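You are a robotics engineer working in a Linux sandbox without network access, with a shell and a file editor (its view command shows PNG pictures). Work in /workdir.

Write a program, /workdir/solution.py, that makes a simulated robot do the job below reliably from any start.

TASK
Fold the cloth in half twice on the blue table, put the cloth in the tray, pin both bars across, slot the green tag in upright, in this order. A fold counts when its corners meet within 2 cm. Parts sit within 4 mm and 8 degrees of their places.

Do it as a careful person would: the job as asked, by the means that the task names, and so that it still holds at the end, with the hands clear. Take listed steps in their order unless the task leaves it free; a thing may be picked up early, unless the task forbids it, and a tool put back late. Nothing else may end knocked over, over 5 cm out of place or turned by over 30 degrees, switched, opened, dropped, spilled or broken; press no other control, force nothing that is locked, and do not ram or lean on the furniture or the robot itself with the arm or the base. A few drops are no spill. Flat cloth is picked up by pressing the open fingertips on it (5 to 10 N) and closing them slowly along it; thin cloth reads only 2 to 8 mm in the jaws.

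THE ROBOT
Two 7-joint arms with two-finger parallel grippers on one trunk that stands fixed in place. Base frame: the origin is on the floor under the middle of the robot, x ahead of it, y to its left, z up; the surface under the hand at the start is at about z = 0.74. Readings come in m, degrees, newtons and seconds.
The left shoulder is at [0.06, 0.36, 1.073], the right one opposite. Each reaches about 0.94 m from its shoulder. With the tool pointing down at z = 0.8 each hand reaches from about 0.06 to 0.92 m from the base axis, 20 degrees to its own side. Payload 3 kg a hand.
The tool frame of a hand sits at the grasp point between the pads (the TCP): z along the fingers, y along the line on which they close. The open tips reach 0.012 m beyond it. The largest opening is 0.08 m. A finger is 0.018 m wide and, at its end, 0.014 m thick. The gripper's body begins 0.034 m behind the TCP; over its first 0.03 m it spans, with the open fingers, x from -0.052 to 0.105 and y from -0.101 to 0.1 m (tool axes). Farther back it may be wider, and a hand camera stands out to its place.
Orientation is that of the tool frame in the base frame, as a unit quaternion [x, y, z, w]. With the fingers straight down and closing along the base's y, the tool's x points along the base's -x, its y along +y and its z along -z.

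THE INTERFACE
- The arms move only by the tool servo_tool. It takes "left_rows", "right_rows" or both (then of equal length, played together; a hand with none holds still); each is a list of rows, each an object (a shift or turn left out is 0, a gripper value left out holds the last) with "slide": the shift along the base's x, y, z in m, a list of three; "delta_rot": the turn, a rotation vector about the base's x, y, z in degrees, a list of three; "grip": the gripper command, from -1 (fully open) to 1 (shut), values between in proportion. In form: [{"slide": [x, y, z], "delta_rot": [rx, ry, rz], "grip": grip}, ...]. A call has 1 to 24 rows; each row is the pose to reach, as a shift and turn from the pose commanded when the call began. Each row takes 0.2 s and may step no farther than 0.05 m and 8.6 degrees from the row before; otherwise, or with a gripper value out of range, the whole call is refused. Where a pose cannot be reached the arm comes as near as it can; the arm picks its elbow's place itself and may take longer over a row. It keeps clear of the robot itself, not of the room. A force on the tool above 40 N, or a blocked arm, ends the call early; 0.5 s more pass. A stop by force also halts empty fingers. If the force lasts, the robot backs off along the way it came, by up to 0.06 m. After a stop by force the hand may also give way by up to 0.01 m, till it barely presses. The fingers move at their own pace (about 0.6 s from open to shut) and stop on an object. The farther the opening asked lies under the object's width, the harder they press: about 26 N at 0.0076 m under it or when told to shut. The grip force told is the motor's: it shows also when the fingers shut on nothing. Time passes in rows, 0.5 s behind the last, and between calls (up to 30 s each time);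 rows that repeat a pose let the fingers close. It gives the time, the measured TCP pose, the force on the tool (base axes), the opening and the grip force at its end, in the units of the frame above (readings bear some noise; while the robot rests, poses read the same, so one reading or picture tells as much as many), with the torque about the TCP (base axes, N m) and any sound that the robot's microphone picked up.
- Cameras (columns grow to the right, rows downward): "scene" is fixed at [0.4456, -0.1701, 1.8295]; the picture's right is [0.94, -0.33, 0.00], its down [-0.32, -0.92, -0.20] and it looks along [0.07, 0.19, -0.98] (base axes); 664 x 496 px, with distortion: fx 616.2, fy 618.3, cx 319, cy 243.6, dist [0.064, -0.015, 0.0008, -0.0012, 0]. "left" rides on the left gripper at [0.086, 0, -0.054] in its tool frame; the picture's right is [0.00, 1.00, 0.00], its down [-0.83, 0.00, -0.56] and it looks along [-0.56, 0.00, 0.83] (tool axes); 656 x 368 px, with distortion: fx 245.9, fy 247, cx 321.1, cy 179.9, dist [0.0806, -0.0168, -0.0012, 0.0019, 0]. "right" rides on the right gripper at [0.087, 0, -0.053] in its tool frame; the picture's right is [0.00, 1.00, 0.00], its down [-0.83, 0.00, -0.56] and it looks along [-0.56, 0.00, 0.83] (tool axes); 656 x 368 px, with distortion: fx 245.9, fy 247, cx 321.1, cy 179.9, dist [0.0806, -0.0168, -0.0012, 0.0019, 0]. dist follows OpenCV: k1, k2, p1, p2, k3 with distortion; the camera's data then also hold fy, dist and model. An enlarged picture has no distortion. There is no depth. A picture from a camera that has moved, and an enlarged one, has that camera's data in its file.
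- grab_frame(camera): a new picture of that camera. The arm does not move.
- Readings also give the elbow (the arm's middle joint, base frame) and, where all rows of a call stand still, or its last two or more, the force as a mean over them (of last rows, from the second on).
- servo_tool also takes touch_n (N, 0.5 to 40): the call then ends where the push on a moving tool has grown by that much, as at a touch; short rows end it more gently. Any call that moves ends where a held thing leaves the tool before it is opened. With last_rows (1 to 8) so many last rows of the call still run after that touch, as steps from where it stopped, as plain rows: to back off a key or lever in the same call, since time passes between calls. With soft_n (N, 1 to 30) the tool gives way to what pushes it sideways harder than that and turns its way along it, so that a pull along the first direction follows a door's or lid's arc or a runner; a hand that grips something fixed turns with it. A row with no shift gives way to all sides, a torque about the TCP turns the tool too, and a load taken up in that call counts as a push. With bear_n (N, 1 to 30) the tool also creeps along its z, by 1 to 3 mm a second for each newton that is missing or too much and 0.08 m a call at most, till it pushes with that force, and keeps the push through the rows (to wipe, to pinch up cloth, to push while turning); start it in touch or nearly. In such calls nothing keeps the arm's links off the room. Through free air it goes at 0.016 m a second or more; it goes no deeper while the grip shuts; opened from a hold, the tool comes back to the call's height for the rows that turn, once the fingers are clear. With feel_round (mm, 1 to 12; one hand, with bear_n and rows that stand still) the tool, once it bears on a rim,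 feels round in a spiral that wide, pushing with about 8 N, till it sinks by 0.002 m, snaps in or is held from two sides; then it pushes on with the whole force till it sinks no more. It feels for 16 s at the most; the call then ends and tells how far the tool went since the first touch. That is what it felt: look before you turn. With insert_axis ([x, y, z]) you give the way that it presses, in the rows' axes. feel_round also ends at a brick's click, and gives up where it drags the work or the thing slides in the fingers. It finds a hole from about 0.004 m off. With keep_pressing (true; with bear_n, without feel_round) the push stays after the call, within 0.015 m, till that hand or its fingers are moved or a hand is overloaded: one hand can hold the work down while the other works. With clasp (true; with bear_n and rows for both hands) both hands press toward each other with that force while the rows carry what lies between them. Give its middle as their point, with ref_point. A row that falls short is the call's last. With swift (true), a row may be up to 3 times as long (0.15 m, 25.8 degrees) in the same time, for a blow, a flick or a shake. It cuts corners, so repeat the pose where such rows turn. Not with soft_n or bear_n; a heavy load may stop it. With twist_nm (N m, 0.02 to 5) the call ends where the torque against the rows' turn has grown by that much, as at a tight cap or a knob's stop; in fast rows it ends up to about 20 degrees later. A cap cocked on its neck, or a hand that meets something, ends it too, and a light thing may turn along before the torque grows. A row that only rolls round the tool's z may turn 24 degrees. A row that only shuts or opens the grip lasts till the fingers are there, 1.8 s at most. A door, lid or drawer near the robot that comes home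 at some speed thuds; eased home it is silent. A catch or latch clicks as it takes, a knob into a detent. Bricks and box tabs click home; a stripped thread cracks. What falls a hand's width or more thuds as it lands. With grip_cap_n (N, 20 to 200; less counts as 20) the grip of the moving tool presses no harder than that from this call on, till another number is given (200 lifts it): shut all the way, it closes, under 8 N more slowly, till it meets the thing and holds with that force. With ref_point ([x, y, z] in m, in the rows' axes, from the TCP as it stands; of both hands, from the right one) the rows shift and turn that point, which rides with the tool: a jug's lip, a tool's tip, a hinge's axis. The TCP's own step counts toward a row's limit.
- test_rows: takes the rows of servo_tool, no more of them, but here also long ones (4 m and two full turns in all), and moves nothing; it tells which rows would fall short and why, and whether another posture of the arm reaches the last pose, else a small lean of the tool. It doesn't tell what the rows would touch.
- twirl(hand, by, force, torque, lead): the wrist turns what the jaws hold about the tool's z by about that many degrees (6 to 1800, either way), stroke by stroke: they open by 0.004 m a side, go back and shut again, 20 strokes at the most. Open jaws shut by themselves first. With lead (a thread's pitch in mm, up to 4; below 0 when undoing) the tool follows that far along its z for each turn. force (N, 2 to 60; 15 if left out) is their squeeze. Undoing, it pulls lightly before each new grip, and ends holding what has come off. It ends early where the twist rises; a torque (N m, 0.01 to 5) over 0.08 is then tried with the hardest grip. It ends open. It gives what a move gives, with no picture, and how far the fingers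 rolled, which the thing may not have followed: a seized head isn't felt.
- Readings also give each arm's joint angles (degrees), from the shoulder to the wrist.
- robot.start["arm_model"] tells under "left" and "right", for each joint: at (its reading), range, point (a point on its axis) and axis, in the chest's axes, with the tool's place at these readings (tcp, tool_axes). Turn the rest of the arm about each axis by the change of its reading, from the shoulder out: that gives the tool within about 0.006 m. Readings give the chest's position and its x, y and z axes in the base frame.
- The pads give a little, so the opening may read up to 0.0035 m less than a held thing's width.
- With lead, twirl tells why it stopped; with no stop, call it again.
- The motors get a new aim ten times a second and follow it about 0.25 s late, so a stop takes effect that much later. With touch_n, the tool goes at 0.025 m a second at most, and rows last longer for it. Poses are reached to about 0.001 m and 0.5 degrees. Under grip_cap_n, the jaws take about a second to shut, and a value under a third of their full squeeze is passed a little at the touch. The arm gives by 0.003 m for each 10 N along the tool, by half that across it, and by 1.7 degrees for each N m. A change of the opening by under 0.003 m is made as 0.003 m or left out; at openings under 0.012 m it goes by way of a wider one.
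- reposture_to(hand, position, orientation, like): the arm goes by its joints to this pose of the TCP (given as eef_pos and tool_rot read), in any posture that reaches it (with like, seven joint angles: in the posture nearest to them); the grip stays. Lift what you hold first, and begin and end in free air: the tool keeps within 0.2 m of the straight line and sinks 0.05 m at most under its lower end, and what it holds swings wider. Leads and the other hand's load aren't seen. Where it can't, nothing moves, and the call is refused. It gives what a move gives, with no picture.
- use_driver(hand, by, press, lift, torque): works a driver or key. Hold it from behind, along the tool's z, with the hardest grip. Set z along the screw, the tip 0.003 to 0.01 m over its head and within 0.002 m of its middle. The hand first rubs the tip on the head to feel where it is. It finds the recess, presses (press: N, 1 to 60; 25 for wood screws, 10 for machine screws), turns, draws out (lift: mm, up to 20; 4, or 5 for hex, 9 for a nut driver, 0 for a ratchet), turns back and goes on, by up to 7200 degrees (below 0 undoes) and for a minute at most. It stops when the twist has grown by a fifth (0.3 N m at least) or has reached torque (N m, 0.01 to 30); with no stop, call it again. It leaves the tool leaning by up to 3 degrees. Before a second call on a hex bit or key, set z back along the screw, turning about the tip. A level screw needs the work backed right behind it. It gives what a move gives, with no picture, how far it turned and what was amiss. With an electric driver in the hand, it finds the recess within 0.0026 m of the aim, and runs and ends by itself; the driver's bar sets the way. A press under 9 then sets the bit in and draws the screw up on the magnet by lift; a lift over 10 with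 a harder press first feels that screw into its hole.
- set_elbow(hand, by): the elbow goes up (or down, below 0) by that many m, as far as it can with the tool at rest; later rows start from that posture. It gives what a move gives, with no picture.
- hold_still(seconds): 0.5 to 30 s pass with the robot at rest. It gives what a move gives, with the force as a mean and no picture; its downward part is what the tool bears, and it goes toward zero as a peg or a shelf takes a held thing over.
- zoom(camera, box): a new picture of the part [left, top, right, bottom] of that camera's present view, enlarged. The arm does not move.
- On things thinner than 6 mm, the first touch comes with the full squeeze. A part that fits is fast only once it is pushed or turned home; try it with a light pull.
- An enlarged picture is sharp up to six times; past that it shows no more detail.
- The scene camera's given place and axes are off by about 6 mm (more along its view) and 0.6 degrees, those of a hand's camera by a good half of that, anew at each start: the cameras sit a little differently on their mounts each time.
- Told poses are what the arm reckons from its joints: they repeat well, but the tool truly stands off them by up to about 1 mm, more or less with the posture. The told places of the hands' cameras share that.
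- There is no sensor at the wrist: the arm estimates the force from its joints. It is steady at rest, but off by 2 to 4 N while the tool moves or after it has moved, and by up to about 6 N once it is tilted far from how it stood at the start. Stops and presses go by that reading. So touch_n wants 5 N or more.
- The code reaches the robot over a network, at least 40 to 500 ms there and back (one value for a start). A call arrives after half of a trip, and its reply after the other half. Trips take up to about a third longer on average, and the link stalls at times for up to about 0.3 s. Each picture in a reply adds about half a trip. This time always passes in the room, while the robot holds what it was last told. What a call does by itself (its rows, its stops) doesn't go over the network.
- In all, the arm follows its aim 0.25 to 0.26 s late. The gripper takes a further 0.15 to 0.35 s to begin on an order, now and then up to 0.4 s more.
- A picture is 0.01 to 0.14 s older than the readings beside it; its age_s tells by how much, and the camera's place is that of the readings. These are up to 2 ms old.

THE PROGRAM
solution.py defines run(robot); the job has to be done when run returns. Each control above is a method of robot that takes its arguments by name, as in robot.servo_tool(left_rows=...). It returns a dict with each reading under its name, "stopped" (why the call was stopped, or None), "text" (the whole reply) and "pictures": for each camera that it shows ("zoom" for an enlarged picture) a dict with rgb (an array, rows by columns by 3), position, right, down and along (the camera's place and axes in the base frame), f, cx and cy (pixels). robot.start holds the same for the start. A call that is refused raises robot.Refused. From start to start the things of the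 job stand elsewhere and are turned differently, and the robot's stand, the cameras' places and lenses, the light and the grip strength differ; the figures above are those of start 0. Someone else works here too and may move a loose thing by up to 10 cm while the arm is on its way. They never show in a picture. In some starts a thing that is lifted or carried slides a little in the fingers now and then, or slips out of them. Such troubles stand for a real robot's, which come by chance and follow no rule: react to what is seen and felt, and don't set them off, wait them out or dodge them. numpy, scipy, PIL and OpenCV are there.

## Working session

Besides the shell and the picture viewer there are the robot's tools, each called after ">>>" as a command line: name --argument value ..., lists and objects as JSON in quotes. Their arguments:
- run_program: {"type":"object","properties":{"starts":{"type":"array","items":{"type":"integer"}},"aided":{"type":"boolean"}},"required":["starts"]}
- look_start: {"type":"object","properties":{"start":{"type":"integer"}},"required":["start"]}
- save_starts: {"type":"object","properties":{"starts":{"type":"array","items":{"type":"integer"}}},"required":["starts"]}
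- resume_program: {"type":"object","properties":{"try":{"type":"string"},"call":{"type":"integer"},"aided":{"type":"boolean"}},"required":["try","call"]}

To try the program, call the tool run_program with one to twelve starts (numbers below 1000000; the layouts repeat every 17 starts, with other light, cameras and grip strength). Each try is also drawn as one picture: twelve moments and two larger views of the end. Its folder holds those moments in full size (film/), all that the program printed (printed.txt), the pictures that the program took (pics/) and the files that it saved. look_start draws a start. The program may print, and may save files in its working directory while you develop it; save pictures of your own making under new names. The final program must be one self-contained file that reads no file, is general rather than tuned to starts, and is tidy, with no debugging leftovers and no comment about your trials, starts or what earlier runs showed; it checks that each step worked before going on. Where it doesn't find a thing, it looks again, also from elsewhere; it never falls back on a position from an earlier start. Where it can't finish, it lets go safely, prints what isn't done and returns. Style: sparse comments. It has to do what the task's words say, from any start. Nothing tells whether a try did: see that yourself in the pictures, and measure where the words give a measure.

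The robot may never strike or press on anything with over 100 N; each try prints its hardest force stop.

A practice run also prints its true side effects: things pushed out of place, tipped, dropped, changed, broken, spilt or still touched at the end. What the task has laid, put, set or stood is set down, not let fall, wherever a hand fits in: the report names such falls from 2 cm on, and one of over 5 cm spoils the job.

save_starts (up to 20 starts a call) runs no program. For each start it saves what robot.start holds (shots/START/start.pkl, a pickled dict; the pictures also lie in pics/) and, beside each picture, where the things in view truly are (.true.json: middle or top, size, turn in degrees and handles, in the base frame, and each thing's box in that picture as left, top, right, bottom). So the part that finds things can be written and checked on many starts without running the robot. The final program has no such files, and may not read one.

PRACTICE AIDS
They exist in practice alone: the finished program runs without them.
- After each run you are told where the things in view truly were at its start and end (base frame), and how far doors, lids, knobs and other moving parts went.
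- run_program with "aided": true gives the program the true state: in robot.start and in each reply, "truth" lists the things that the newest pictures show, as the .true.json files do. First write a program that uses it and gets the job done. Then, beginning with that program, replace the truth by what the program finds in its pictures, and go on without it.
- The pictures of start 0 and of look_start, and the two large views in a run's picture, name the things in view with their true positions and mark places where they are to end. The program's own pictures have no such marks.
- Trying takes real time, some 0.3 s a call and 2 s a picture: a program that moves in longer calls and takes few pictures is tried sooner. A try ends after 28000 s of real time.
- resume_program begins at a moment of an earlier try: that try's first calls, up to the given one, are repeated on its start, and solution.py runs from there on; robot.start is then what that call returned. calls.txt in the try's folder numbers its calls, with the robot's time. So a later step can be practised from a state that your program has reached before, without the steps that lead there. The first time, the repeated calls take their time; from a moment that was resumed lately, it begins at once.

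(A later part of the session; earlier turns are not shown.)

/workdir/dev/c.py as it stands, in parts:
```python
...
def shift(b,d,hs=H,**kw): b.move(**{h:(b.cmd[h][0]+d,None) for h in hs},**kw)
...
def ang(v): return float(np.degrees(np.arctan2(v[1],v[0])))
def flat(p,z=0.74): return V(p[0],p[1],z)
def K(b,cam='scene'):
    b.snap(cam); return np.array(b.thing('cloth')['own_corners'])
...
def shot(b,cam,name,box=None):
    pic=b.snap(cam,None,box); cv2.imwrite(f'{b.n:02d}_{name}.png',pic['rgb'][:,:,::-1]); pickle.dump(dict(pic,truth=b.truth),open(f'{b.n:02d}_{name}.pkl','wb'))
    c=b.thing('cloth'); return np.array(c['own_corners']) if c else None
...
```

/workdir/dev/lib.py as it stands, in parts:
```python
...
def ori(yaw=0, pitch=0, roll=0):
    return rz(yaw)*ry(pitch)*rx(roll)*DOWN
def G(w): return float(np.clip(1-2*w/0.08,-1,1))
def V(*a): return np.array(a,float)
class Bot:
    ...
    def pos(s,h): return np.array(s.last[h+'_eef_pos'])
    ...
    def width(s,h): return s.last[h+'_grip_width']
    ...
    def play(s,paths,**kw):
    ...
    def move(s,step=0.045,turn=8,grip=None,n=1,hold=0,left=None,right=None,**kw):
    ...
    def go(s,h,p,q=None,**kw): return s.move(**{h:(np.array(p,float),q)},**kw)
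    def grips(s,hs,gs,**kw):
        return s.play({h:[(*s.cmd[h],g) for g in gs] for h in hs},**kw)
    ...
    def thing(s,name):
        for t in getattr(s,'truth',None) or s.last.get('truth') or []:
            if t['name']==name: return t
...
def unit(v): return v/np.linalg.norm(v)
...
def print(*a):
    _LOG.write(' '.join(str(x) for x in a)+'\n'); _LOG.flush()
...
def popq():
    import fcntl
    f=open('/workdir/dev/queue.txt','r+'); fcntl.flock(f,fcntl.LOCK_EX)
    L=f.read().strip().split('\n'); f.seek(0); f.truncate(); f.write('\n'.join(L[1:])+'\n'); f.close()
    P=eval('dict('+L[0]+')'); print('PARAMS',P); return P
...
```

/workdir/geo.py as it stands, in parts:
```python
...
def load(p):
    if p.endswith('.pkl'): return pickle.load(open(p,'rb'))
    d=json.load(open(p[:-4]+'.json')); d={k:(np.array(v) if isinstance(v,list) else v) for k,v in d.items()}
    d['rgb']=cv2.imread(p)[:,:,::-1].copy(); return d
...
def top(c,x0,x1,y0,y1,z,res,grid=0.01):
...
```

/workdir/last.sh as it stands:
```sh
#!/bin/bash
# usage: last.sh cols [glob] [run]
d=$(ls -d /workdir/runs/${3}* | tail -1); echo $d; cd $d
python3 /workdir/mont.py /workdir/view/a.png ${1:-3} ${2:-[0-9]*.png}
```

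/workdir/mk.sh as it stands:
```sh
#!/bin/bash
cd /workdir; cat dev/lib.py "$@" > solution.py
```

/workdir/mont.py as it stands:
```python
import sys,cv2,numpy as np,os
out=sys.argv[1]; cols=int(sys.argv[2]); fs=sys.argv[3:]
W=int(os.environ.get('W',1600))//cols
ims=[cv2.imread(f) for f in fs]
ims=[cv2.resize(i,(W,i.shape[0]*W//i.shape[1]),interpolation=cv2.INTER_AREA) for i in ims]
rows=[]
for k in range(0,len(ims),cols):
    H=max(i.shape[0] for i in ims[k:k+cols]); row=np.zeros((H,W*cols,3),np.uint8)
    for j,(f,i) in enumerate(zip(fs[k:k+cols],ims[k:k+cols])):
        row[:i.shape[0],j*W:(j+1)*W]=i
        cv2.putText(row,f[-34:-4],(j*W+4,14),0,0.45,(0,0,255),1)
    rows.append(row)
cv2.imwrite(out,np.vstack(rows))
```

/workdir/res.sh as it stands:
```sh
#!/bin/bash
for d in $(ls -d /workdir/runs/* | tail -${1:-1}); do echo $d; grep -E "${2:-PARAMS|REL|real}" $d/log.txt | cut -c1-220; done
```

```bash
cd /workdir; ls dev; cat dev/e20.py; for d in runs/0[23]*; do echo "== $d"; grep -E "PARAMS|REL (free|hang|end|lift)" $d/log.txt 2>/dev/null | cut -c1-190; done | head -150
```

```text
c.py
e1.py
e10.py
e11.py
e12.py
e13.py
e14.py
e15.py
e16.py
e17.py
e18.py
e19.py
e2.py
e20.py
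e21.py
e3.py
e4.py
e5.py
e6.py
e7.py
e8.py
e9.py
f.py
lay.py
lib.py
p1.py
queue.txt
def rel4(name,k,u,v,o):
    A=(k-o)@np.array([u,v,Z]).T*1000; g=max(np.linalg.norm(k[i]-k[j]) for i in range(4) for j in range(i))
    print('REL',name,A.round().astype(int).tolist(),'GAP %.0f'%(g*1000))
def second(b,g,O):
    h='right'; k=K(b,'scene'); v=unit(flat(k[0]+k[3]-k[1]-k[2],0)); u=V(v[1],-v[0],0); yaw=ang(u)
    l=flat(k[[0,3]].mean(0)); r=flat(k[[1,2]].mean(0)); w0=g('w0',0.04); n=8; ins=g('ins',0.045)
    p=r+u*ins+v*g('e',0.03); q=ori(yaw,g('pitch',0),g('r0',0))
    b.move(right=(p+Z*0.08,q),left=(l+u*0.05+v*0.2+Z*0.17,ori(-90+180,0) if 0 else ori(yaw,0)),grip=G(w0)); b.go(h,p+Z*0.025,step=0.02)
    b.go(h,b.cmd[h][0]-Z*0.018,step=0.002,touch_n=5); p0=b.cmd[h][0]
    b.play({h:[(p0,q,G(w0))]*3+[(p0+v*g('follow',0)*w0/2*min(1,(i+1)/n),q,G(w0*max(0,1-(i+1)/n))) for i in range(n+2)]},bear_n=g('F',8),grip_cap_n=40)
    k=shot(b,h,'pinch',[200,60,456,300]); rel4('pinch w=%.4f'%b.width(h),k,u,v,flat(b.cmd[h][0]))
    l=flat(k[[0,3]].mean(0)); p0=b.cmd[h][0]; p1=flat(l+u*ins-v*g('short',0.048),g('zend',0.766)); N=24
    D=np.linalg.norm((p1-p0)[:2])/2; ts=np.arange(1,N+1)/N
    path=[(p0+(p1-p0)*t+Z*D*g('hi',0.9)*(1-abs(2*t-1)**1.4),ori(yaw,g('pitch',0),g('r0',0)+(g('r1',0)-g('r0',0))*t),1) for t in ts]
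    b.play({h:path[:12]}); k=shot(b,h,'mid'); rel4('mid w=%.4f'%b.width(h),k,u,v,l)
    b.play({h:path[12:]}); k=shot(b,h,'end'); rel4('end w=%.4f'%b.width(h),k,u,v,l)
    b.grips([h],[G(0.05)]*2,grip_cap_n=200); k=shot(b,h,'open'); rel4('open',k,u,v,l)
    b.go(h,b.cmd[h][0]+Z*0.05+v*0.03,step=0.012); k=shot(b,h,'up'); rel4('up',k,u,v,l)
    b.go(h,flat(l+u*0.05-v*0.08,0.86),ori(yaw,15)); k=shot(b,h,'free'); rel4('free top %s'%b.thing('cloth')['top_z'],k,u,v,l)
== runs/020_start0
PARAMS {'cap': 40, 'inset': 0.06, 'lift': 0.19, 'run': 0.2, 'w0': 0.07, 'dy': 0.005, 'tilt': -20}
REL hang [[54, -4, 31], [35, -8, 6], [59, -31, 27], [58, 8, 49]] top 0.955 maxgap 51
REL end [[59, -57, 1], [30, -43, 2], [65, -72, 1], [65, -71, 3]] top 0.779 maxgap 45
REL free [[58, -40, 1], [28, -28, 2], [64, -56, 1], [64, -54, 3]] top 0.78 maxgap 46
== runs/021_start0
PARAMS {'tilt': -10, 'skip': 1, 'e': 0.125, 'a': 0.025, 'lift': 0.135, 'run': 0.15}
REL hang2 [[21, 16, 38], [31, -16, 18], [54, 2, 20], [56, 7, 43]] top 0.894 maxgap 42
REL hang2 [[26, 16, 37], [37, -15, 17], [62, 2, 21], [60, 8, 44]] top 0.894 maxgap 42
REL end2 [[-57, 14, 1], [-31, -26, 1], [2, -2, 1], [-20, 4, 5]] top 0.773 maxgap 61
REL free2 [[-51, 11, 1], [-25, -29, 1], [11, -9, 1], [-3, -4, 1]] top 0.771 maxgap 65
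== runs/022_start0
PARAMS {'w0': 0.06}
REL end [[-1, 5, 1], [73, -148, 1], [-10, -60, 49], [2, -7, 2]] top 0.789 maxgap 169
REL end [[-1, 5, 1], [73, -148, 1], [-10, -60, 49], [2, -7, 2]] top 0.789 maxgap 169
REL free [[-1, 5, 1], [73, -149, 1], [10, 7, 13], [2, -7, 2]] top 0.781 maxgap 170
== runs/023_start0
PARAMS {'d2': -1}
REL hang1 [[176, 186, 48], [184, -172, 47], [190, -184, 50], [184, 174, 53]] top 0.916 maxgap 370
REL end1 [[144, 182, 1], [145, -171, 1], [149, -182, 2], [144, 171, 3]] top 0.769 maxgap 364
REL hang2 [[31, 20, 37], [21, -16, 44], [31, -16, 39], [36, 27, 53]] top 0.954 maxgap 46
REL hang2 [[32, 24, 37], [22, -11, 44], [31, -11, 39], [36, 28, 53]] top 0.954 maxgap 43
REL end2 [[33, -24, 1], [12, -58, 2], [25, -61, 1], [36, -36, 2]] top 0.773 maxgap 40
== runs/024_start0
PARAMS {'dy': -0.014}
REL hang [[1, 16, 12], [-11, -16, -16], [2, -22, -23], [8, 23, 29]] splay 9.0 delta 40.0 top 0.954 ctr [0.582, -0.128, 0.868] maxgap 69
REL hang [[-2, 15, 12], [-6, -19, -15], [0, -21, -25], [8, 24, 29]] splay 6.0 delta 41.0 top 0.958 ctr [0.595, -0.086, 0.872] maxgap 72
== runs/025_start0
REL hang [[0, -9, 12], [25, 6, -17], [-25, -14, -21], [-1, 18, 27]] splay -0.5 delta 38.5 from tcp [ 122.    2. -157.] top 0.964 ctr [0.541, -0.134, 0.881] GAP 62
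REL hang [[3, -8, 12], [24, 6, -17], [-28, -19, -21], [2, 20, 27]] splay 4.0 delta 38.5 from tcp [ 125.    1. -158.] top 0.964 ctr [0.639, -0.109, 0.881] GAP 69
REL hang [[5, -17, 10], [30, 11, -18], [-30, -18, -18], [-4, 23, 26]] splay 1.0 delta 36.0 from tcp [ 123. -131. -368.] top 0.781 ctr [0.482, -0.11, 0.709] GAP 67
== runs/025_start1
REL hang [[-10, 14, 9], [-1, -14, -15], [16, -26, -27], [-5, 27, 32]] splay -15.0 delta 41.5 from tcp [  98.    0. -161.] top 0.964 ctr [0.555, -0.137, 0.879] GAP 82
REL hang [[-10, 14, 9], [-2, -14, -15], [15, -26, -26], [-5, 26, 32]] splay -14.0 delta 41.0 from tcp [  99.    0. -162.] top 0.963 ctr [0.637, -0.116, 0.878] GAP 80
REL hang [[-12, 13, 14], [2, -11, -14], [15, -24, -31], [-4, 21, 31]] splay -16.5 delta 45.0 from tcp [  98.  -71. -258.] top 0.78 ctr [0.477, -0.116, 0.707] GAP 79
== runs/025_start2
REL hang [[53, 178, 0], [-22, -168, 0], [-23, -179, 1], [-8, 170, 0]] splay 45.0 delta -0.5 from tcp [ 108.   -8. -213.] top 0.761 ctr [0.595, -0.247, 0.745] GAP 365
REL hang [[178, -53, 0], [-168, 22, 0], [-179, 23, 1], [170, 8, 0]] splay 347.5 delta -0.5 from tcp [ 128.  -48. -214.] top 0.761 ctr [0.595, -0.247, 0.745] GAP 365
REL hang [[178, -53, 0], [-168, 22, 0], [-179, 23, 1], [170, 8, 0]] splay 347.5 delta -0.5 from tcp [ 128.  -16. -259.] top 0.761 ctr [0.595, -0.247, 0.745] GAP 365
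== runs/026_start0
== runs/027_start0
PARAMS {'inset': 0.05}
REL lift w=0.0034 [[-12, 142, 2], [-22, -127, 4], [-22, -132, 1], [4, 147, 1]] L [-15.  -5.   1.] R [0. 5. 3.]
REL hang w=0.0034 [[-9, 16, 24], [-20, -9, 39], [-22, 5, 37], [5, 10, 11]] L [-13.   6.  13.] R [  2. -14.   2.]
== runs/028_start0
PARAMS {'inset': 0.005}
REL lift w=0.0034 [[-30, 151, 1], [-28, -132, 4], [-26, -145, 1], [-13, 151, 1]] L [-17.   0.   0.] R [-2. 13.  3.]
REL hang w=0.0034 [[-30, -8, 18], [-24, -50, 45], [-18, -6, 16], [-23, -7, 18]] L [-7. -1.  0.] R [ -6. -44.  29.]
== runs/029_start0
== runs/030_start0
== runs/031_start0
PARAMS {'w0': 0.05}
REL hang [[3, 183, 0], [-9, -175, 1], [-7, -182, -1], [12, 174, -1]] splay 16 delta 1 e 2 ctr [ 455. -136.  742.] top 0.756 w 0.0 0.0 GAP 365
REL hang [[183, -3, 0], [-175, 9, 1], [-182, 7, -1], [174, -12, -1]] splay 357 delta 1 e 2 ctr [ 455. -136.  742.] top 0.756 w 0.0 0.0 GAP 365
REL end [[183, 3, 0], [-175, -9, 1], [-182, -7, -1], [174, 12, -1]] splay 357 delta 16 e 6 ctr [ 455. -136.  742.] top 0.756 w 0.0 0.0 GAP 365
REL free [[183, 3, 0], [-175, -9, 1], [-182, -7, -1], [174, 12, -1]] splay 357 delta 16 e 6 ctr [ 455. -136.  742.] top 0.756 w 0.035 0.035 GAP 365
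== runs/032_start0
== runs/033_start0
PARAMS {'full': 1}
REL hang [[-4, 7, -3], [-6, -7, 9], [6, -5, -4], [3, 5, -1]] splay -1 delta 5 e 6 ctr [ 476. -154.  755.] top 0.94 w 0.0029 0.0049 GAP 18
REL hang [[-4, 5, -3], [-7, -7, 10], [5, -3, -5], [5, 4, -1]] splay 1 delta 5 e 7 ctr [ 646. -165.  754.] top 0.939 w 0.0029 0.0047 GAP 20
REL end [[-5, -7, -1], [-9, -2, 2], [5, 11, 1], [10, -2, 0]] splay 5 delta -9 e 9 ctr [ 610. -162.  742.] top 0.772 w 0.003 0.004 GAP 20
REL free [[-4, -7, -1], [-11, -1, 2], [4, 11, 1], [10, -2, 0]] splay 7 delta -10 e 9 ctr [ 584. -160.  742.] top 0.77 w 0.0348 0.035 GAP 21
== runs/034_start0
PARAMS {'full': 1}
REL hang1 N [ -4. 360.  -1.] F [ -5. 348.   0.]
REL hang [[151, -9, 9], [-152, -68, -9], [-128, 74, -10], [129, 3, 9]] splay -1 a 280 t 24 | delta -0 e -19 s 1 ctr [531. -86. 751.] top 0.886 w 0.0025 0.0023 GAP 310
REL end [[119, 18, 0], [-101, -76, 0], [-114, 33, 0], [96, 24, 1]] splay 18 a 215 t 5 | delta -57 e 42 s 51 ctr [ 569. -141.  741.] top 0.786 w 0.0025 0.0023 GAP 239
REL free [[125, 12, 0], [-104, -66, 0], [-124, 36, 0], [103, 18, 1]] splay 21 a 228 t 1 | delta -55 e 30 s 48 ctr [ 546. -142.  741.] top 0.783 w 0.0355 0.0352 GAP 250
== runs/035_start0
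PARAMS {'full': 1}
REL hang1 N [-15.   5.  -3.] F [-13.  12.  -3.]
REL hang [[-11, -4, -5], [6, -4, -3], [10, -1, -6], [-6, 9, 12]] splay -5 a -16 t -1 | delta 7 e -8 s 10 ctr [494. -89. 764.] top 0.889 w 0.0047 0.0023 GAP 26
REL end [[-13, -6, -2], [16, -5, -2], [6, 0, -2], [-10, 11, 7]] splay 4 a -22 t -7 | delta -12 e 5 s -6 ctr [564. -52. 743.] top 0.767 w 0.0042 0.0025 GAP 32
REL free [[-13, -22, 0], [18, 8, 0], [4, 11, 0], [-7, 4, 0]] splay 4 a -21 t -10 | delta -14 e -18 s -12 ctr [552. -53. 741.] top 0.774 w 0.0352 0.0353 GAP 43
== runs/036_start0
PARAMS {'full': 1, 'w1': 0.075, 'n1': 12, 'oL': -0.004, 'oR': -0.008}
REL hang1 L [15.  5.] R [23. 33.] top 0.871 w 0.0027 0.0029
REL end1 L [-48.  14.] R [-28.  36.] top 0.786 w 0.0027 0.0029
REL hang splay 12 a -40 t -21 | delta 2 e 2 s 2 ctr [ 465. -156.  742.] top 0.767 w 0.0101 0.0103 GAP 333
REL end splay 291 a -10 t -14 | delta -138 e 40 s -16 ctr [ 465. -156.  742.] top 0.767 w 0.0 0.0 GAP 333
REL free splay 291 a -10 t -14 | delta -139 e 41 s -15 ctr [ 465. -156.  742.] top 0.767 w 0.035 0.035 GAP 333
== runs/036_start17
PARAMS {'full': 1, 'pr': -10, 'r': 0}
REL hang1 L [-3. 11.] R [-1. 10.] top 0.88 w 0.0026 0.0026
REL end1 L [-8.  9.] R [-2.  8.] top 0.761 w 0.0026 0.0026
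REL hang splay 12 a -11 t -0 | delta 5 e 7 s 9 ctr [ 467. -152.  758.] top 0.937 w 0.0046 0.0052 GAP 29
REL end splay 9 a -10 t -5 | delta -11 e 5 s 1 ctr [ 602. -177.  742.] top 0.769 w 0.0049 0.0038 GAP 20
REL free splay 9 a -9 t -5 | delta -11 e 5 s 1 ctr [ 576. -181.  742.] top 0.769 w 0.0348 0.0348 GAP 20
== runs/037_start17
PARAMS {'lays': [{'zend': 0.757}, {'roll': 20, 'zend': 0.764}, {'run': 0.15, 'drag': 0.05}, {'run': 0.24, 'drag': 0, 'pw': 2}, {'roll': 12, 'zend': 0.758}]}
REL hang splay -8 a -19 t 5 | delta 7 e 10 s 10 ctr [ 467. -156.  759.] top 0.935 w 0.0043 0.0035 GAP 45
REL end {'zend': 0.757} splay -6 a -19 t 3 | delta -35 e 8 s 6 ctr [ 568. -177.  741.] top 0.768 w 0.0041 0.0038 GAP 50
REL end {'roll': 20, 'zend': 0.764} splay -11 a -21 t 5 | delta -32 e 10 s 5 ctr [ 572. -182.  742.] top 0.764 w 0.0038 0.0035 GAP 53
REL end {'run': 0.15, 'drag': 0.05} splay -2 a -18 t 4 | delta -31 e 10 s 5 ctr [ 559. -192.  742.] top 0.767 w 0.0026 0.0035 GAP 45
REL end {'run': 0.24, 'drag': 0, 'pw': 2} splay 12 a -19 t 4 | delta -31 e 10 s 6 ctr [ 546. -174.  741.] top 0.768 w 0.0023 0.0035 GAP 42
REL end {'roll': 12, 'zend': 0.758} splay 10 a -19 t 2 | delta -27 e 6 s 6 ctr [ 576. -172.  741.] top 0.77 w 0.002 0.0049 GAP 36
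REL free splay 11 a -19 t 2 | delta -29 e 7 s 7 ctr [ 574. -173.  741.] top 0.77 w 0.0351 0.0354 GAP 38
== runs/038_start0
PARAMS {'e': 0.03}
REL end w=0.0023 [[-6, 8, 1], [3, -69, 6], [-8, -173, 2], [9, 5, 1]] GAP 181
REL free top 0.782 [[-6, 8, 1], [2, -58, 15], [-8, -173, 4], [9, 5, 1]] GAP 181
== runs/039_start0
PARAMS {'e': 0.018, 'r0': 4, 'short': 0.038}
REL end w=0.0019 [[-13, 28, 3], [4, -27, 23], [-63, -137, 1], [-4, 17, 1]] GAP 173
REL free top 0.773 [[-13, 28, 2], [2, -24, 10], [-63, -138, 1], [-4, 17, 1]] GAP 174
```

```bash
cd /workdir; cat > dev/e22.py <<'EOF'
def rel4(name,k,u,v,o):
    A=(k-o)@np.array([u,v,Z]).T*1000; g=max(np.linalg.norm(k[i]-k[j]) for i in range(4) for j in range(i))
    print('REL',name,A.round().astype(int).tolist(),'GAP %.0f'%(g*1000))
def plough(b,g,h,p,q,w0=0.075):
    b.go(h,flat(p,0.80),q,grip=G(w0)); b.go(h,flat(p,0.758),step=0.02)
    b.go(h,b.cmd[h][0]-Z*0.012,step=0.002,touch_n=5); n=g('n',10)
    b.play({h:[(*b.cmd[h],G(w0))]*2+[(*b.cmd[h],G(w0*max(0,1-(i+1)/n))) for i in range(n+2)]},bear_n=g('F',4),grip_cap_n=40)
def run(robot):
    b=Bot(robot); P=popq(); g=P.get
    b.go('left',V(0.45,0.3,0.95),ori(-90))
    for s in g('s'):
        k=K(b,'scene'); v=unit(flat(k[0]+k[3]-k[1]-k[2],0)); u=V(v[1],-v[0],0); yaw=ang(u); h='right'
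        c=flat(k[[1,2]].mean(0)); d=unit(u+v); rel4('before',k,u,v,c)
        plough(b,g,h,c+d*s,ori(yaw+45,g('pitch',0)))
        k=shot(b,h,'pinch',[200,120,456,320]); rel4('pinch s=%.3f w=%.4f'%(s,b.width(h)),k,u,v,flat(b.cmd[h][0]))
        b.go(h,b.cmd[h][0]+Z*0.05+d*0.01,step=0.012)
        k=shot(b,h,'lift',[200,120,456,320]); rel4('lift w=%.4f'%b.width(h),k,u,v,flat(b.cmd[h][0]))
        b.go(h,flat(c+d*s,0.757),step=0.012); b.grips([h],[G(0.07)]*2,grip_cap_n=200); b.go(h,b.cmd[h][0]+Z*0.05)
        k=shot(b,h,'free'); rel4('free',k,u,v,c)
EOF
./mk.sh dev/c.py dev/e22.py; echo "s=[0.018,0.024,0.012]" > dev/queue.txt
```

```text
(no output)
```

>>> resume_program --try "036_start17" --call 19 --aided true

```text
start 17: the program ran to its end; ended at 87 s after 37 calls; force stops 2, the hardest at 40 N; side effects: none; picture: runs/041_start17/film.png
truly, at the start (base frame, m): cloth middle [0.53, -0.129, 0.741], its own corners [[0.395, 0.058, 0.741], [0.396, -0.302, 0.742], [0.656, -0.311, 0.741], [0.655, 0.049, 0.741]], 100% lying open; blue table top [0.649, 0.315, 0.74], turned -90.0 degrees; tray top [0.545, 0.215, 0.744], turned -90.0 degrees; keeper bar middle [0.703, -0.179, 0.748], turned -86.0 degrees; keeper bar middle [0.805, -0.166, 0.748], turned -99.0 degrees; green tag middle [0.705, 0.03, 0.78], turned -90.0 degrees; tray middle [0.539, 0.215, 0.767], turned -90.0 degrees; leaflet middle [0.843, 0.325, 0.873], turned -90.0 degrees; red tag middle [0.765, 0.03, 0.78], turned -90.0 degrees; swatch pad middle [0.6, 0.415, 0.752], turned -180.0 degrees; label roll middle [0.898, -0.28, 0.76], turned 90.0 degrees; label roll middle [0.89, -0.205, 0.76], turned 90.0 degrees
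truly, at the end (base frame, m): cloth middle [0.53, -0.152, 0.745], its own corners [[0.377, -0.037, 0.743], [0.571, -0.317, 0.767], [0.547, -0.316, 0.741], [0.387, -0.039, 0.741]], 50% lying open; blue table top [0.649, 0.315, 0.74], turned -90.0 degrees; tray top [0.545, 0.215, 0.744], turned -90.0 degrees; keeper bar middle [0.703, -0.179, 0.748], turned -86.0 degrees; keeper bar middle [0.805, -0.166, 0.748], turned -99.0 degrees; green tag middle [0.705, 0.03, 0.78], turned -90.0 degrees; binding roll middle [0.46, 0.415, 0.756], turned 90.0 degrees; tray middle [0.539, 0.215, 0.767], turned -90.0 degrees; swatch pad middle [0.6, 0.415, 0.752], turned -180.0 degrees; brown mailer right inner wall middle [0.52, 0.514, 0.741], turned to 0.0 degrees (shut 90.0, open 0.0); brown mailer right wall top middle [0.52, 0.545, 0.741], turned to 0.0 degrees (shut 90.0, open 0.0); label roll middle [0.898, -0.28, 0.76], turned 90.0 degrees; label roll middle [0.89, -0.205, 0.76], turned 90.0 degrees; brown mailer right outer wall middle [0.52, 0.578, 0.741], turned to 0.0 degrees (shut 90.0, open 0.0); label roll middle [0.898, -0.13, 0.76], turned 90.0 degrees; brown mailer right back ear middle [0.612, 0.582, 0.741], turned to 0.0 degrees (shut 90.0, open 0.0)
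truly, parts that move: brown mailer right inner wall turns from 90 (shut) to 0 (open) degrees: 0 at the start, 0 to 0 on the way, 0 at the end; brown mailer right wall top turns from 90 (shut) to 0 (open) degrees: 0 at the start, 0 to 0 on the way, 0 at the end; brown mailer right outer wall turns from 90 (shut) to 0 (open) degrees: 0 at the start, 0 to 0 on the way, 0 at the end; brown mailer right back ear turns from 90 (shut) to 0 (open) degrees: 0 at the start, 0 to 0 on the way, 0 at the end; brown mailer right lid wing turns from 90 (shut) to 0 (open) degrees: 0 at the start, 0 to 0 on the way, 0 at the end
```

```bash
cd /workdir; ./res.sh 1; ./last.sh 3
```

```text
/workdir/runs/041_start17
PARAMS {'s': [0.018, 0.024, 0.012]}
REL before [[-3, 363, 3], [-1, 5, 3], [1, -5, 1], [3, 354, 1]] GAP 367
REL pinch s=0.018 w=0.0739 [[-16, 350, 3], [-14, -9, 3], [-12, -17, 1], [-10, 342, 1]] GAP 367
REL lift w=0.0739 [[-24, 343, 3], [-21, -17, 3], [-19, -24, 1], [-17, 335, 1]] GAP 367
REL free [[-3, 363, 3], [-1, 3, 3], [1, -5, 1], [3, 354, 1]] GAP 367
REL before [[-3, 363, 3], [-1, 4, 3], [1, -4, 1], [3, 355, 1]] GAP 367
REL pinch s=0.024 w=0.0058 [[-34, 317, 3], [-1, -11, 31], [-21, -15, 1], [-27, 311, 1]] GAP 333
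REL lift w=0.0041 [[-43, 308, 3], [3, -11, 75], [-22, -15, 50], [-35, 301, 1]] GAP 330
REL free [[-19, 332, 3], [15, -7, 27], [-6, 5, 1], [-11, 325, 1]] GAP 341
REL before [[-4, 334, 3], [10, -7, 27], [-10, 7, 1], [4, 326, 1]] GAP 341
REL pinch s=0.012 w=0.0513 [[-12, 325, 3], [2, -15, 27], [-18, -1, 1], [-4, 318, 1]] GAP 341
REL lift w=0.0513 [[-19, 318, 3], [-5, -22, 27], [-25, -8, 1], [-12, 311, 1]] GAP 341
REL free [[-4, 334, 3], [10, -7, 27], [-10, 7, 1], [4, 326, 1]] GAP 341
/workdir/runs/041_start17
```

View /workdir/view/a.png

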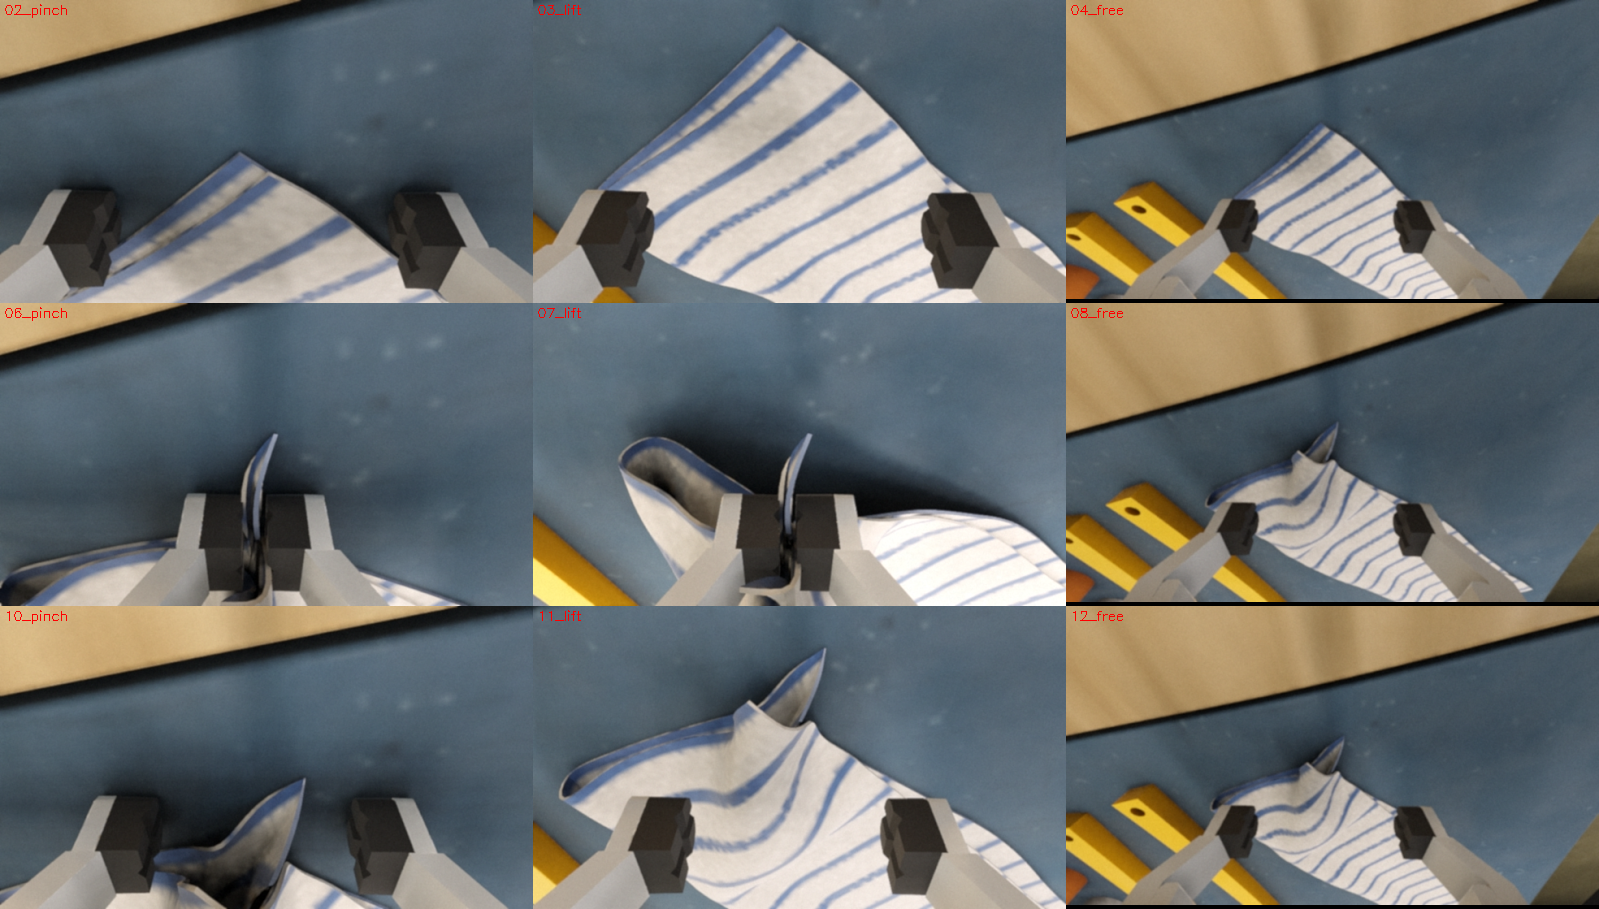

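```bash
cd /workdir; grep -v "cloth\|REL" runs/041_start17/log.txt | cut -c1-260 | head -24
```

```text
PARAMS {'s': [0.018, 0.024, 0.012]}
t=41.3 l p=[0.4499 0.2994 0.9491] c=[0.45 0.3  0.95] F=[ 0.  -0.6 -0.7] w=0.0397 gf=0.1 
t=43.2 r p=[ 0.5597 -0.3002  0.8007] c=[ 0.559  -0.3002  0.8   ] F=[ 0.8  2.1 -0.2] w=0.0754 gf=0.1 
t=44.5 r p=[ 0.5593 -0.3003  0.7582] c=[ 0.559  -0.3002  0.758 ] F=[ 0.3  0.6 -0.8] w=0.0754 gf=0.1 
t=46.2 r p=[ 0.5598 -0.3001  0.7526] c=[ 0.5598 -0.3001  0.7526] F=[-1.2  0.9  0.4] w=0.0754 gf=0.2 stopped in row 5 (right hand): the force on the tool changed by as much as was asked; the 
t=47.5 r p=[ 0.5593 -0.3001  0.7523] c=[ 0.5593 -0.3001  0.7523] F=[-0.3 -0.3 -0.3] w=0.0739 gf=0.0 stopped in row 3 (right hand): the force on the tool passed its limit at 40 N (the reading
   >> ['stops so far: 1, the hardest at 40 N']
t=49.2 r p=[ 0.5618 -0.2906  0.8028] c=[ 0.5621 -0.2905  0.8023] F=[-0.8 -0.8 -1.2] w=0.0739 gf=0.0 
   >> ['stops so far: 1, the hardest at 40 N']
t=50.7 r p=[ 0.5587 -0.3     0.7571] c=[ 0.559  -0.3002  0.757 ] F=[0.2 0.3 1.1] w=0.0739 gf=0.1 
   >> ['stops so far: 1, the hardest at 40 N']
t=51.9 r p=[ 0.5587 -0.3001  0.7569] c=[ 0.559  -0.3002  0.757 ] F=[0.3 0.2 0.9] w=0.0699 gf=0.1 
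   >> ['stops so far: 1, the hardest at 40 N']
t=52.9 r p=[ 0.5588 -0.3001  0.8068] c=[ 0.559  -0.3002  0.807 ] F=[-0.6  0.4  0.5] w=0.0699 gf=0.1 
   >> ['stops so far: 1, the hardest at 40 N']
t=54.5 r p=[ 0.5612 -0.2946  0.7997] c=[ 0.5611 -0.2949  0.8   ] F=[-0.2  0.8 -0.4] w=0.0751 gf=0.0 
   >> ['stops so far: 1, the hardest at 40 N']
t=55.7 r p=[ 0.5611 -0.2945  0.7579] c=[ 0.5611 -0.2949  0.758 ] F=[ 0.9 -0.7 -0.6] w=0.0751 gf=0.1 
   >> ['stops so far: 1, the hardest at 40 N']
t=57.3 r p=[ 0.5613 -0.294   0.754 ] c=[ 0.5613 -0.294   0.754 ] F=[1.3 0.8 0.8] w=0.0751 gf=0.1 stopped in row 5 (right hand): the force on the tool changed by as much as was asked; the 
   >> ['stops so far: 1, the hardest at 40 N']
t=68.5 r p=[ 0.5613 -0.2947  0.7537] c=[ 0.5613 -0.2947  0.7537] F=[-0.8 -0.6  3.2] w=0.0058 gf=3.3 
   >> ['stops so far: 1, the hardest at 40 N']
t=70.2 r p=[ 0.5635 -0.2849  0.802 ] c=[ 0.564  -0.2851  0.8037] F=[-0.6  0.4 -0.6] w=0.0041 gf=29.8 
```

```bash
cd /workdir; ls runs/00[1-4]*/ | head -60; ls runs/036_start17 runs/036_start17/pics; python3 - <<'EOF'
from geo import *
c=load('runs/036_start17/pics/'+sorted(__import__('os').listdir('runs/036_start17/pics'))[-1][:0]+[f for f in sorted(__import__('os').listdir('runs/036_start17/pics')) if f.endswith('scene.png')][1])
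cv2.imwrite('view/a.png',top(c,0.37,0.68,-0.33,0.08,0.742,0.0004,0.05))
EOF
```

```text
runs/002_start0/:
a1.pkl
a1.png
a10.pkl
a10.png
a2.pkl
a2.png
a3.pkl
a3.png
a4.pkl
a4.png
a5.pkl
a5.png
a6.pkl
a6.png
a7.pkl
a7.png
a8.pkl
a8.png
a9.pkl
a9.png
calls.txt
film
film.png
pics
printed.txt
solution.py

runs/003_start0/:
01_a.pkl
01_a.png
02_a.pkl
02_a.png
03_b.pkl
03_b.png
04_b.pkl
04_b.png
05_c.pkl
05_c.png
06_c.pkl
06_c.png
07_d.pkl
07_d.png
08_d.pkl
08_d.png
calls.txt
film
film.png
pics
printed.txt
solution.py

runs/004_start0/:
01_b.pkl
01_b.png
02_b.pkl
02_b.png
03_b.pkl
03_b.png
04_b.pkl
runs/036_start17:
03_hang1.pkl
03_hang1.png
04_hang1.pkl
04_hang1.png
06_fold1.pkl
06_fold1.png
07_over.pkl
07_over.png
09_hang.pkl
09_hang.png
10_hang.pkl
10_hang.png
12_free.pkl
12_free.png
calls.txt
film
film.png
log.txt
pics
printed.txt
solution.py

runs/036_start17/pics:
000_left.json
000_left.png
000_right.json
000_right.png
000_scene.json
000_scene.png
002_scene.json
002_scene.png
003_scene.json
003_scene.png
014_left.json
014_left.png
015_right.json
015_right.png
017_scene.json
017_scene.png
020_left.json
020_left.png
023_right.json
023_right.png
024_right.json
024_right.png
033_right.json
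033_right.png
034_left.json
034_left.png
039_scene.json
039_scene.png
043_right.json
043_right.png
```

View /workdir/view/a.png

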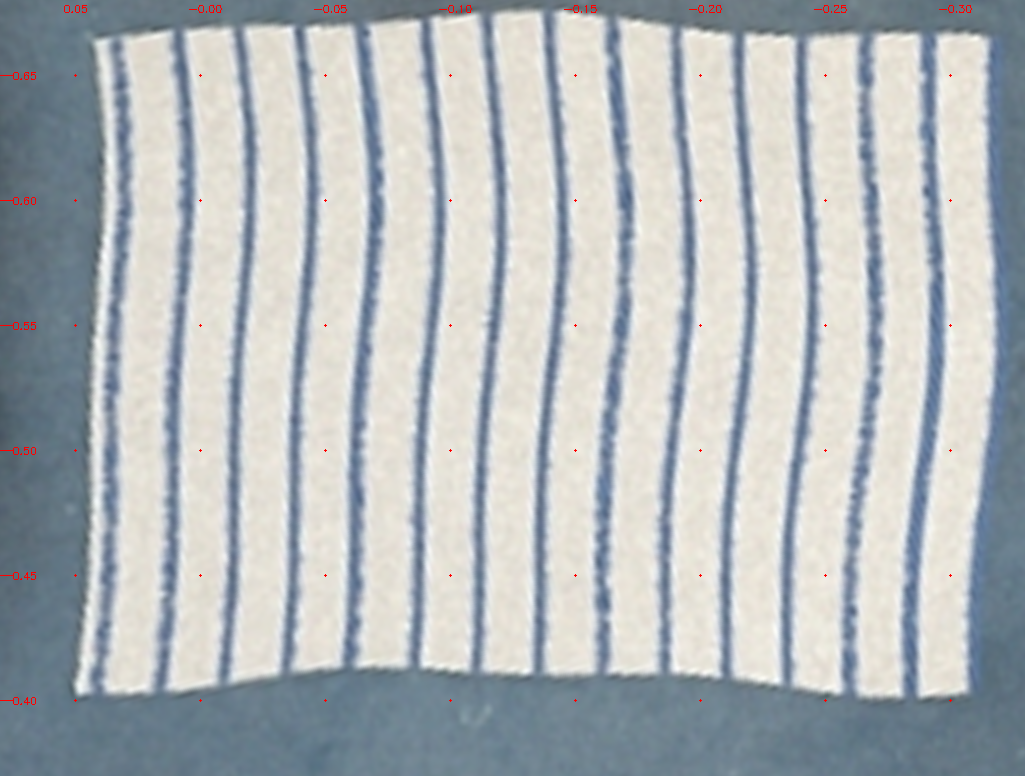

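```bash
cd /workdir; cat > dev/e23.py <<'EOF'
def modes(k,o,u,v,hang=False):
    A=(k-o)@np.array([u,v,Z]).T*1000; C=A[:,0]; L=-A[:,2] if hang else np.abs(A[:,1]); f=lambda x,s: float(np.dot(x,s))/2
    return 'splay %3.0f a %3.0f t %3.0f | delta %3.0f e %3.0f s %3.0f | u %.0f len %.0f'%(f(C,[1,-1,-1,1]),f(C,[1,1,-1,-1]),f(C,[1,-1,1,-1]),f(L,[1,-1,-1,1]),f(L,[-1,-1,1,1]),f(L,[1,-1,1,-1]),C.mean(),L.mean())
def handframe(b):
    l,r=b.pos('left'),b.pos('right'); u=unit(flat(l-r,0)); return r,u,np.cross(Z,u)
def aim(k,g):
    m=flat(k[[2,3]].mean(0)); v=unit(flat(k[0]+k[3]-k[1]-k[2],0)); u=V(v[1],-v[0],0); yaw=ang(u); m=m+v*(g('dy',0)+(k.mean(0)-m)@v)
    return {'right':(m+u*g('r',0)+v*g('dr',0),ori(yaw,g('pr',0),g('rr',0))),'left':(m+u*g('l',0.11)+v*g('dl',0),ori(yaw-180,g('pl',-12),g('rl',0)))},m,u,v
def pinch2(b,T,w0,F,n=10):
    b.move(**{h:(flat(p,0.785),q) for h,(p,q) in T.items()},grip=G(w0))
    b.move(**{h:(flat(p,0.760 if h=='right' else 0.763),q) for h,(p,q) in T.items()},step=0.013)
    for h in T: b.go(h,b.cmd[h][0]-V(0,0,0.014),step=0.002,touch_n=5)
    b.play({h:[(*b.cmd[h],G(w0))]*3+[(*b.cmd[h],G(w0*max(0,1-(i+1)/n))) for i in range(n+2)] for h in T},bear_n=F,grip_cap_n=40)
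def unpinch(b,w,F=4,n=8):
    b.play({h:[(*b.cmd[h],G(w*min(1,(i+1)/n))) for i in range(n+1)] for h in H},bear_n=F,grip_cap_n=200)
    shift(b,Z*0.03,step=0.015)
def run(robot):
    b=Bot(robot); P=popq()
    for D in P['L']:
        g={**P,**D}.get
        k=K(b); T,m,u,v=aim(k,g); print('REL before',D,modes(k,m,u,v),'top',b.thing('cloth')['top_z'])
        pinch2(b,T,g('w0',0.05),g('F',8)); st=b.last['stopped']; z=[b.pos(h)[2] for h in H]
        b.grips(H,[1]*2)
        k=K(b); print('REL  pinch',modes(k,*handframe(b)),'w %.1f %.1f'%(b.width('left')*1000,b.width('right')*1000),'z',z,'top',b.thing('cloth')['top_z'],(st or '')[:30])
        shot(b,'right','r',[230,170,410,300])
        unpinch(b,g('w0',0.05)+0.012)
EOF
./mk.sh dev/c.py dev/e23.py; echo "L=[dict(r=0),dict(r=0.015),dict(r=0.015,F=14),dict(r=0,F=14),dict(r=0.015,w0=0.065),dict(r=0.015,w0=0.04)]" > dev/queue.txt
```

```text
(no output)
```

>>> resume_program --try "036_start17" --call 19 --aided true

```text
start 17: the program ran to its end; ended at 164 s after 66 calls; force stops 0; side effects: none; picture: runs/042_start17/film.png
truly, at the start (base frame, m): cloth middle [0.53, -0.129, 0.741], its own corners [[0.395, 0.058, 0.741], [0.396, -0.302, 0.742], [0.656, -0.311, 0.741], [0.655, 0.049, 0.741]], 100% lying open; blue table top [0.649, 0.315, 0.74], turned -90.0 degrees; tray top [0.545, 0.215, 0.744], turned -90.0 degrees; keeper bar middle [0.703, -0.179, 0.748], turned -86.0 degrees; keeper bar middle [0.805, -0.166, 0.748], turned -99.0 degrees; green tag middle [0.705, 0.03, 0.78], turned -90.0 degrees; tray middle [0.539, 0.215, 0.767], turned -90.0 degrees; leaflet middle [0.843, 0.325, 0.873], turned -90.0 degrees; red tag middle [0.765, 0.03, 0.78], turned -90.0 degrees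; swatch pad middle [0.6, 0.415, 0.752], turned -180.0 degrees; label roll middle [0.898, -0.28, 0.76], turned 90.0 degrees; label roll middle [0.89, -0.205, 0.76], turned 90.0 degrees
truly, at the end (base frame, m): cloth middle [0.516, -0.121, 0.743], its own corners [[0.376, 0.006, 0.741], [0.537, -0.301, 0.744], [0.537, -0.303, 0.741], [0.396, 0.023, 0.741]], 52% lying open; blue table top [0.649, 0.315, 0.74], turned -90.0 degrees; tray top [0.545, 0.215, 0.744], turned -90.0 degrees; keeper bar middle [0.703, -0.179, 0.748], turned -86.0 degrees; keeper bar middle [0.805, -0.166, 0.748], turned -99.0 degrees; green tag middle [0.705, 0.03, 0.78], turned -90.0 degrees; red tag middle [0.765, 0.03, 0.78], turned -90.0 degrees; tray middle [0.539, 0.215, 0.767], turned -90.0 degrees; label roll middle [0.89, -0.055, 0.76], turned 90.0 degrees; label roll middle [0.898, -0.13, 0.76], turned 90.0 degrees; label roll middle [0.89, -0.205, 0.76], turned 90.0 degrees; label roll middle [0.898, -0.28, 0.76], turned 90.0 degrees
```

```bash
cd /workdir; ./res.sh 1; ./last.sh 3
```

```text
/workdir/runs/042_start17
PARAMS {'L': [{'r': 0}, {'r': 0.015}, {'r': 0.015, 'F': 14}, {'r': 0, 'F': 14}, {'r': 0.015, 'w0': 0.065}, {'r': 0.015, 'w0': 0.04}]}
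REL before {'r': 0} splay  -0 a  -4 t  -2 | delta   0 e   0 s   9 | u -2 len 179 top 0.755
REL  pinch splay   4 a  -6 t  -3 | delta   6 e   2 s   8 | u -1 len 160 w 2.9 8.1 z [np.float64(0.7565), np.float64(0.7558)] top 0.767 
REL before {'r': 0.015} splay   0 a  -6 t  -3 | delta   0 e   1 s   9 | u -3 len 178 top 0.756
REL  pinch splay  13 a  -6 t  -3 | delta   6 e   1 s   9 | u -13 len 161 w 4.9 8.7 z [np.float64(0.7564), np.float64(0.7561)] top 0.765 
REL before {'r': 0.015, 'F': 14} splay   0 a  -5 t  -3 | delta   0 e   1 s   8 | u -3 len 178 top 0.756
REL  pinch splay   8 a -10 t  -0 | delta   8 e   7 s  14 | u -20 len 154 w 8.1 3.8 z [np.float64(0.7563), np.float64(0.7546)] top 0.766 
REL before {'r': 0, 'F': 14} splay  -0 a -10 t  -0 | delta   0 e   7 s  13 | u -5 len 175 top 0.759
REL  pinch splay  -2 a -12 t  -6 | delta  -5 e   7 s   6 | u -5 len 156 w 5.2 4.3 z [np.float64(0.7571), np.float64(0.7552)] top 0.761 stopped in row 12 (right hand)
REL before {'r': 0.015, 'w0': 0.065} splay  -0 a -13 t  -6 | delta  -0 e   8 s   5 | u -7 len 175 top 0.756
REL  pinch splay   0 a -13 t -13 | delta  -3 e   6 s  -1 | u -15 len 153 w 2.9 11.3 z [np.float64(0.7565), np.float64(0.755)] top 0.766 
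REL before {'r': 0.015, 'w0': 0.04} splay  -0 a -12 t -12 | delta   0 e   5 s  -1 | u -6 len 177 top 0.756
REL  pinch splay  19 a -12 t -13 | delta   5 e   3 s  -1 | u -23 len 161 w 0.0 2.6 z [np.float64(0.7558), np.float64(0.7548)] top 0.764 
/workdir/runs/042_start17
```

View /workdir/view/a.png

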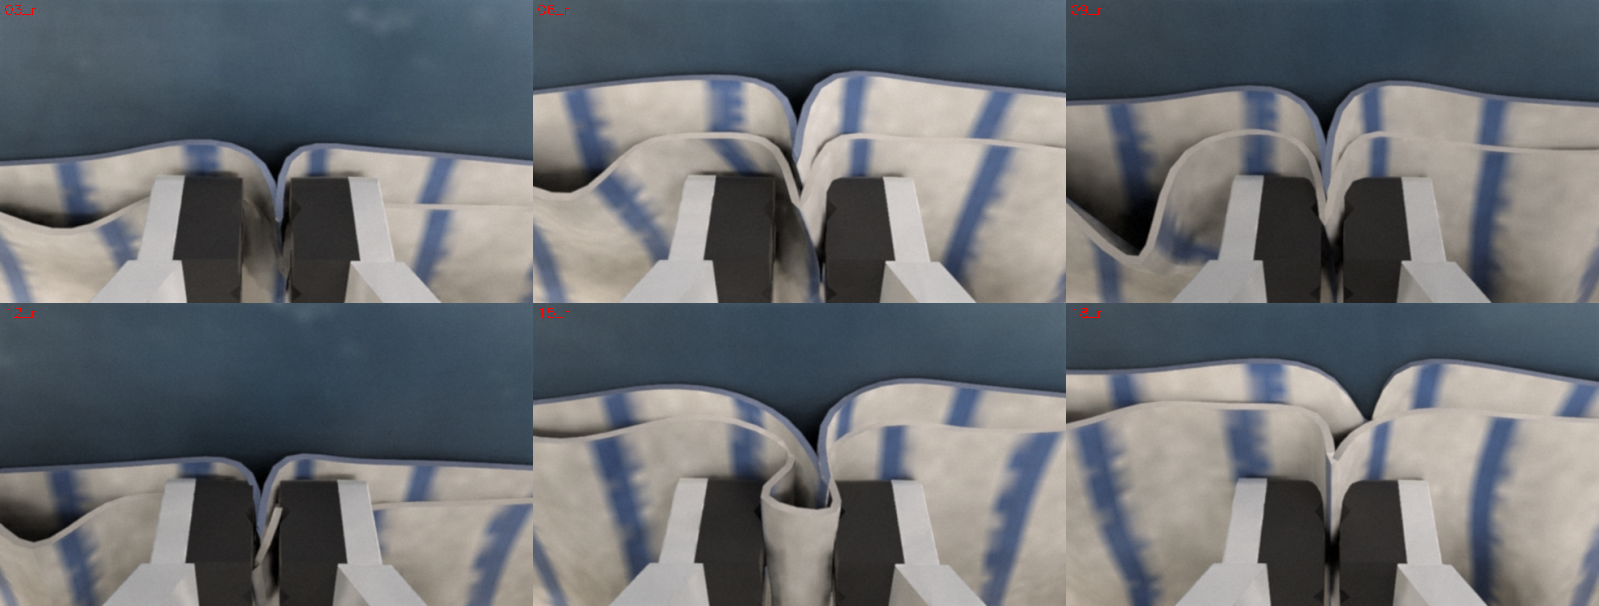

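```bash
cd /workdir; cat > dev/e24.py <<'EOF'
def W(b): return 'w %.1f %.1f'%(b.width('left')*1000,b.width('right')*1000)
def trial(b,g,D):
    k=K(b); T,m,u,v=aim(k,g); print('REL before',D,modes(k,m,u,v),'top',b.thing('cloth')['top_z'])
    pinch2(b,T,g('w0',0.05),g('F',8),g('n',10)); st=b.last['stopped']; w=W(b)
    shift(b,Z*g('up',0.008),step=0.004,hold=2,grip=1)
    k=K(b); print('REL  pinch',modes(k,*handframe(b)),w,W(b),'top',b.thing('cloth')['top_z'],(st or '')[:30])
    if g('pics',1): shot(b,'left','l',[230,150,410,280]); shot(b,'right','r',[230,170,410,300])
    return k
def run(robot):
    b=Bot(robot); P=popq()
    for D in P['L']:
        g={**P,**D}.get; trial(b,g,D)
        shift(b,-Z*(g('up',0.008)-0.001),step=0.004)
        unpinch(b,g('w0',0.05)+0.016)
EOF
./mk.sh dev/c.py dev/e23.py dev/e24.py; echo "r=0.01,pr=-6,pl=-6,F=6,L=[dict(l=0.112),dict(l=0.116),dict(l=0.120),dict(l=0.124),dict(l=0.116,w0=0.06),dict(l=0.116,w0=0.04)]" > dev/queue.txt
```

```text
(no output)
```

>>> resume_program --try "036_start17" --call 19 --aided true

```text
start 17: the program ran to its end; ended at 177 s after 78 calls; force stops 3, the hardest at 40 N; side effects: none; picture: runs/043_start17/film.png
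truly, at the start (base frame, m): cloth middle [0.53, -0.129, 0.741], its own corners [[0.395, 0.058, 0.741], [0.396, -0.302, 0.742], [0.656, -0.311, 0.741], [0.655, 0.049, 0.741]], 100% lying open; blue table top [0.649, 0.315, 0.74], turned -90.0 degrees; tray top [0.545, 0.215, 0.744], turned -90.0 degrees; keeper bar middle [0.703, -0.179, 0.748], turned -86.0 degrees; keeper bar middle [0.805, -0.166, 0.748], turned -99.0 degrees; green tag middle [0.705, 0.03, 0.78], turned -90.0 degrees; tray middle [0.539, 0.215, 0.767], turned -90.0 degrees; leaflet middle [0.843, 0.325, 0.873], turned -90.0 degrees; red tag middle [0.765, 0.03, 0.78], turned -90.0 degrees; swatch pad middle [0.6, 0.415, 0.752], turned -180.0 degrees; label roll middle [0.898, -0.28, 0.76], turned 90.0 degrees; label roll middle [0.89, -0.205, 0.76], turned 90.0 degrees
truly, at the end (base frame, m): cloth middle [0.515, -0.126, 0.743], its own corners [[0.37, -0.004, 0.741], [0.53, -0.301, 0.742], [0.547, -0.308, 0.741], [0.393, 0.016, 0.741]], 52% lying open; blue table top [0.649, 0.315, 0.74], turned -90.0 degrees; tray top [0.545, 0.215, 0.744], turned -90.0 degrees; keeper bar middle [0.703, -0.179, 0.748], turned -86.0 degrees; keeper bar middle [0.805, -0.166, 0.748], turned -99.0 degrees; green tag middle [0.705, 0.03, 0.78], turned -90.0 degrees; red tag middle [0.765, 0.03, 0.78], turned -90.0 degrees; tray middle [0.539, 0.215, 0.767], turned -90.0 degrees; label roll middle [0.89, -0.055, 0.76], turned 90.0 degrees; label roll middle [0.898, -0.13, 0.76], turned 90.0 degrees; label roll middle [0.89, -0.205, 0.76], turned 90.0 degrees; label roll middle [0.898, -0.28, 0.76], turned 90.0 degrees
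```

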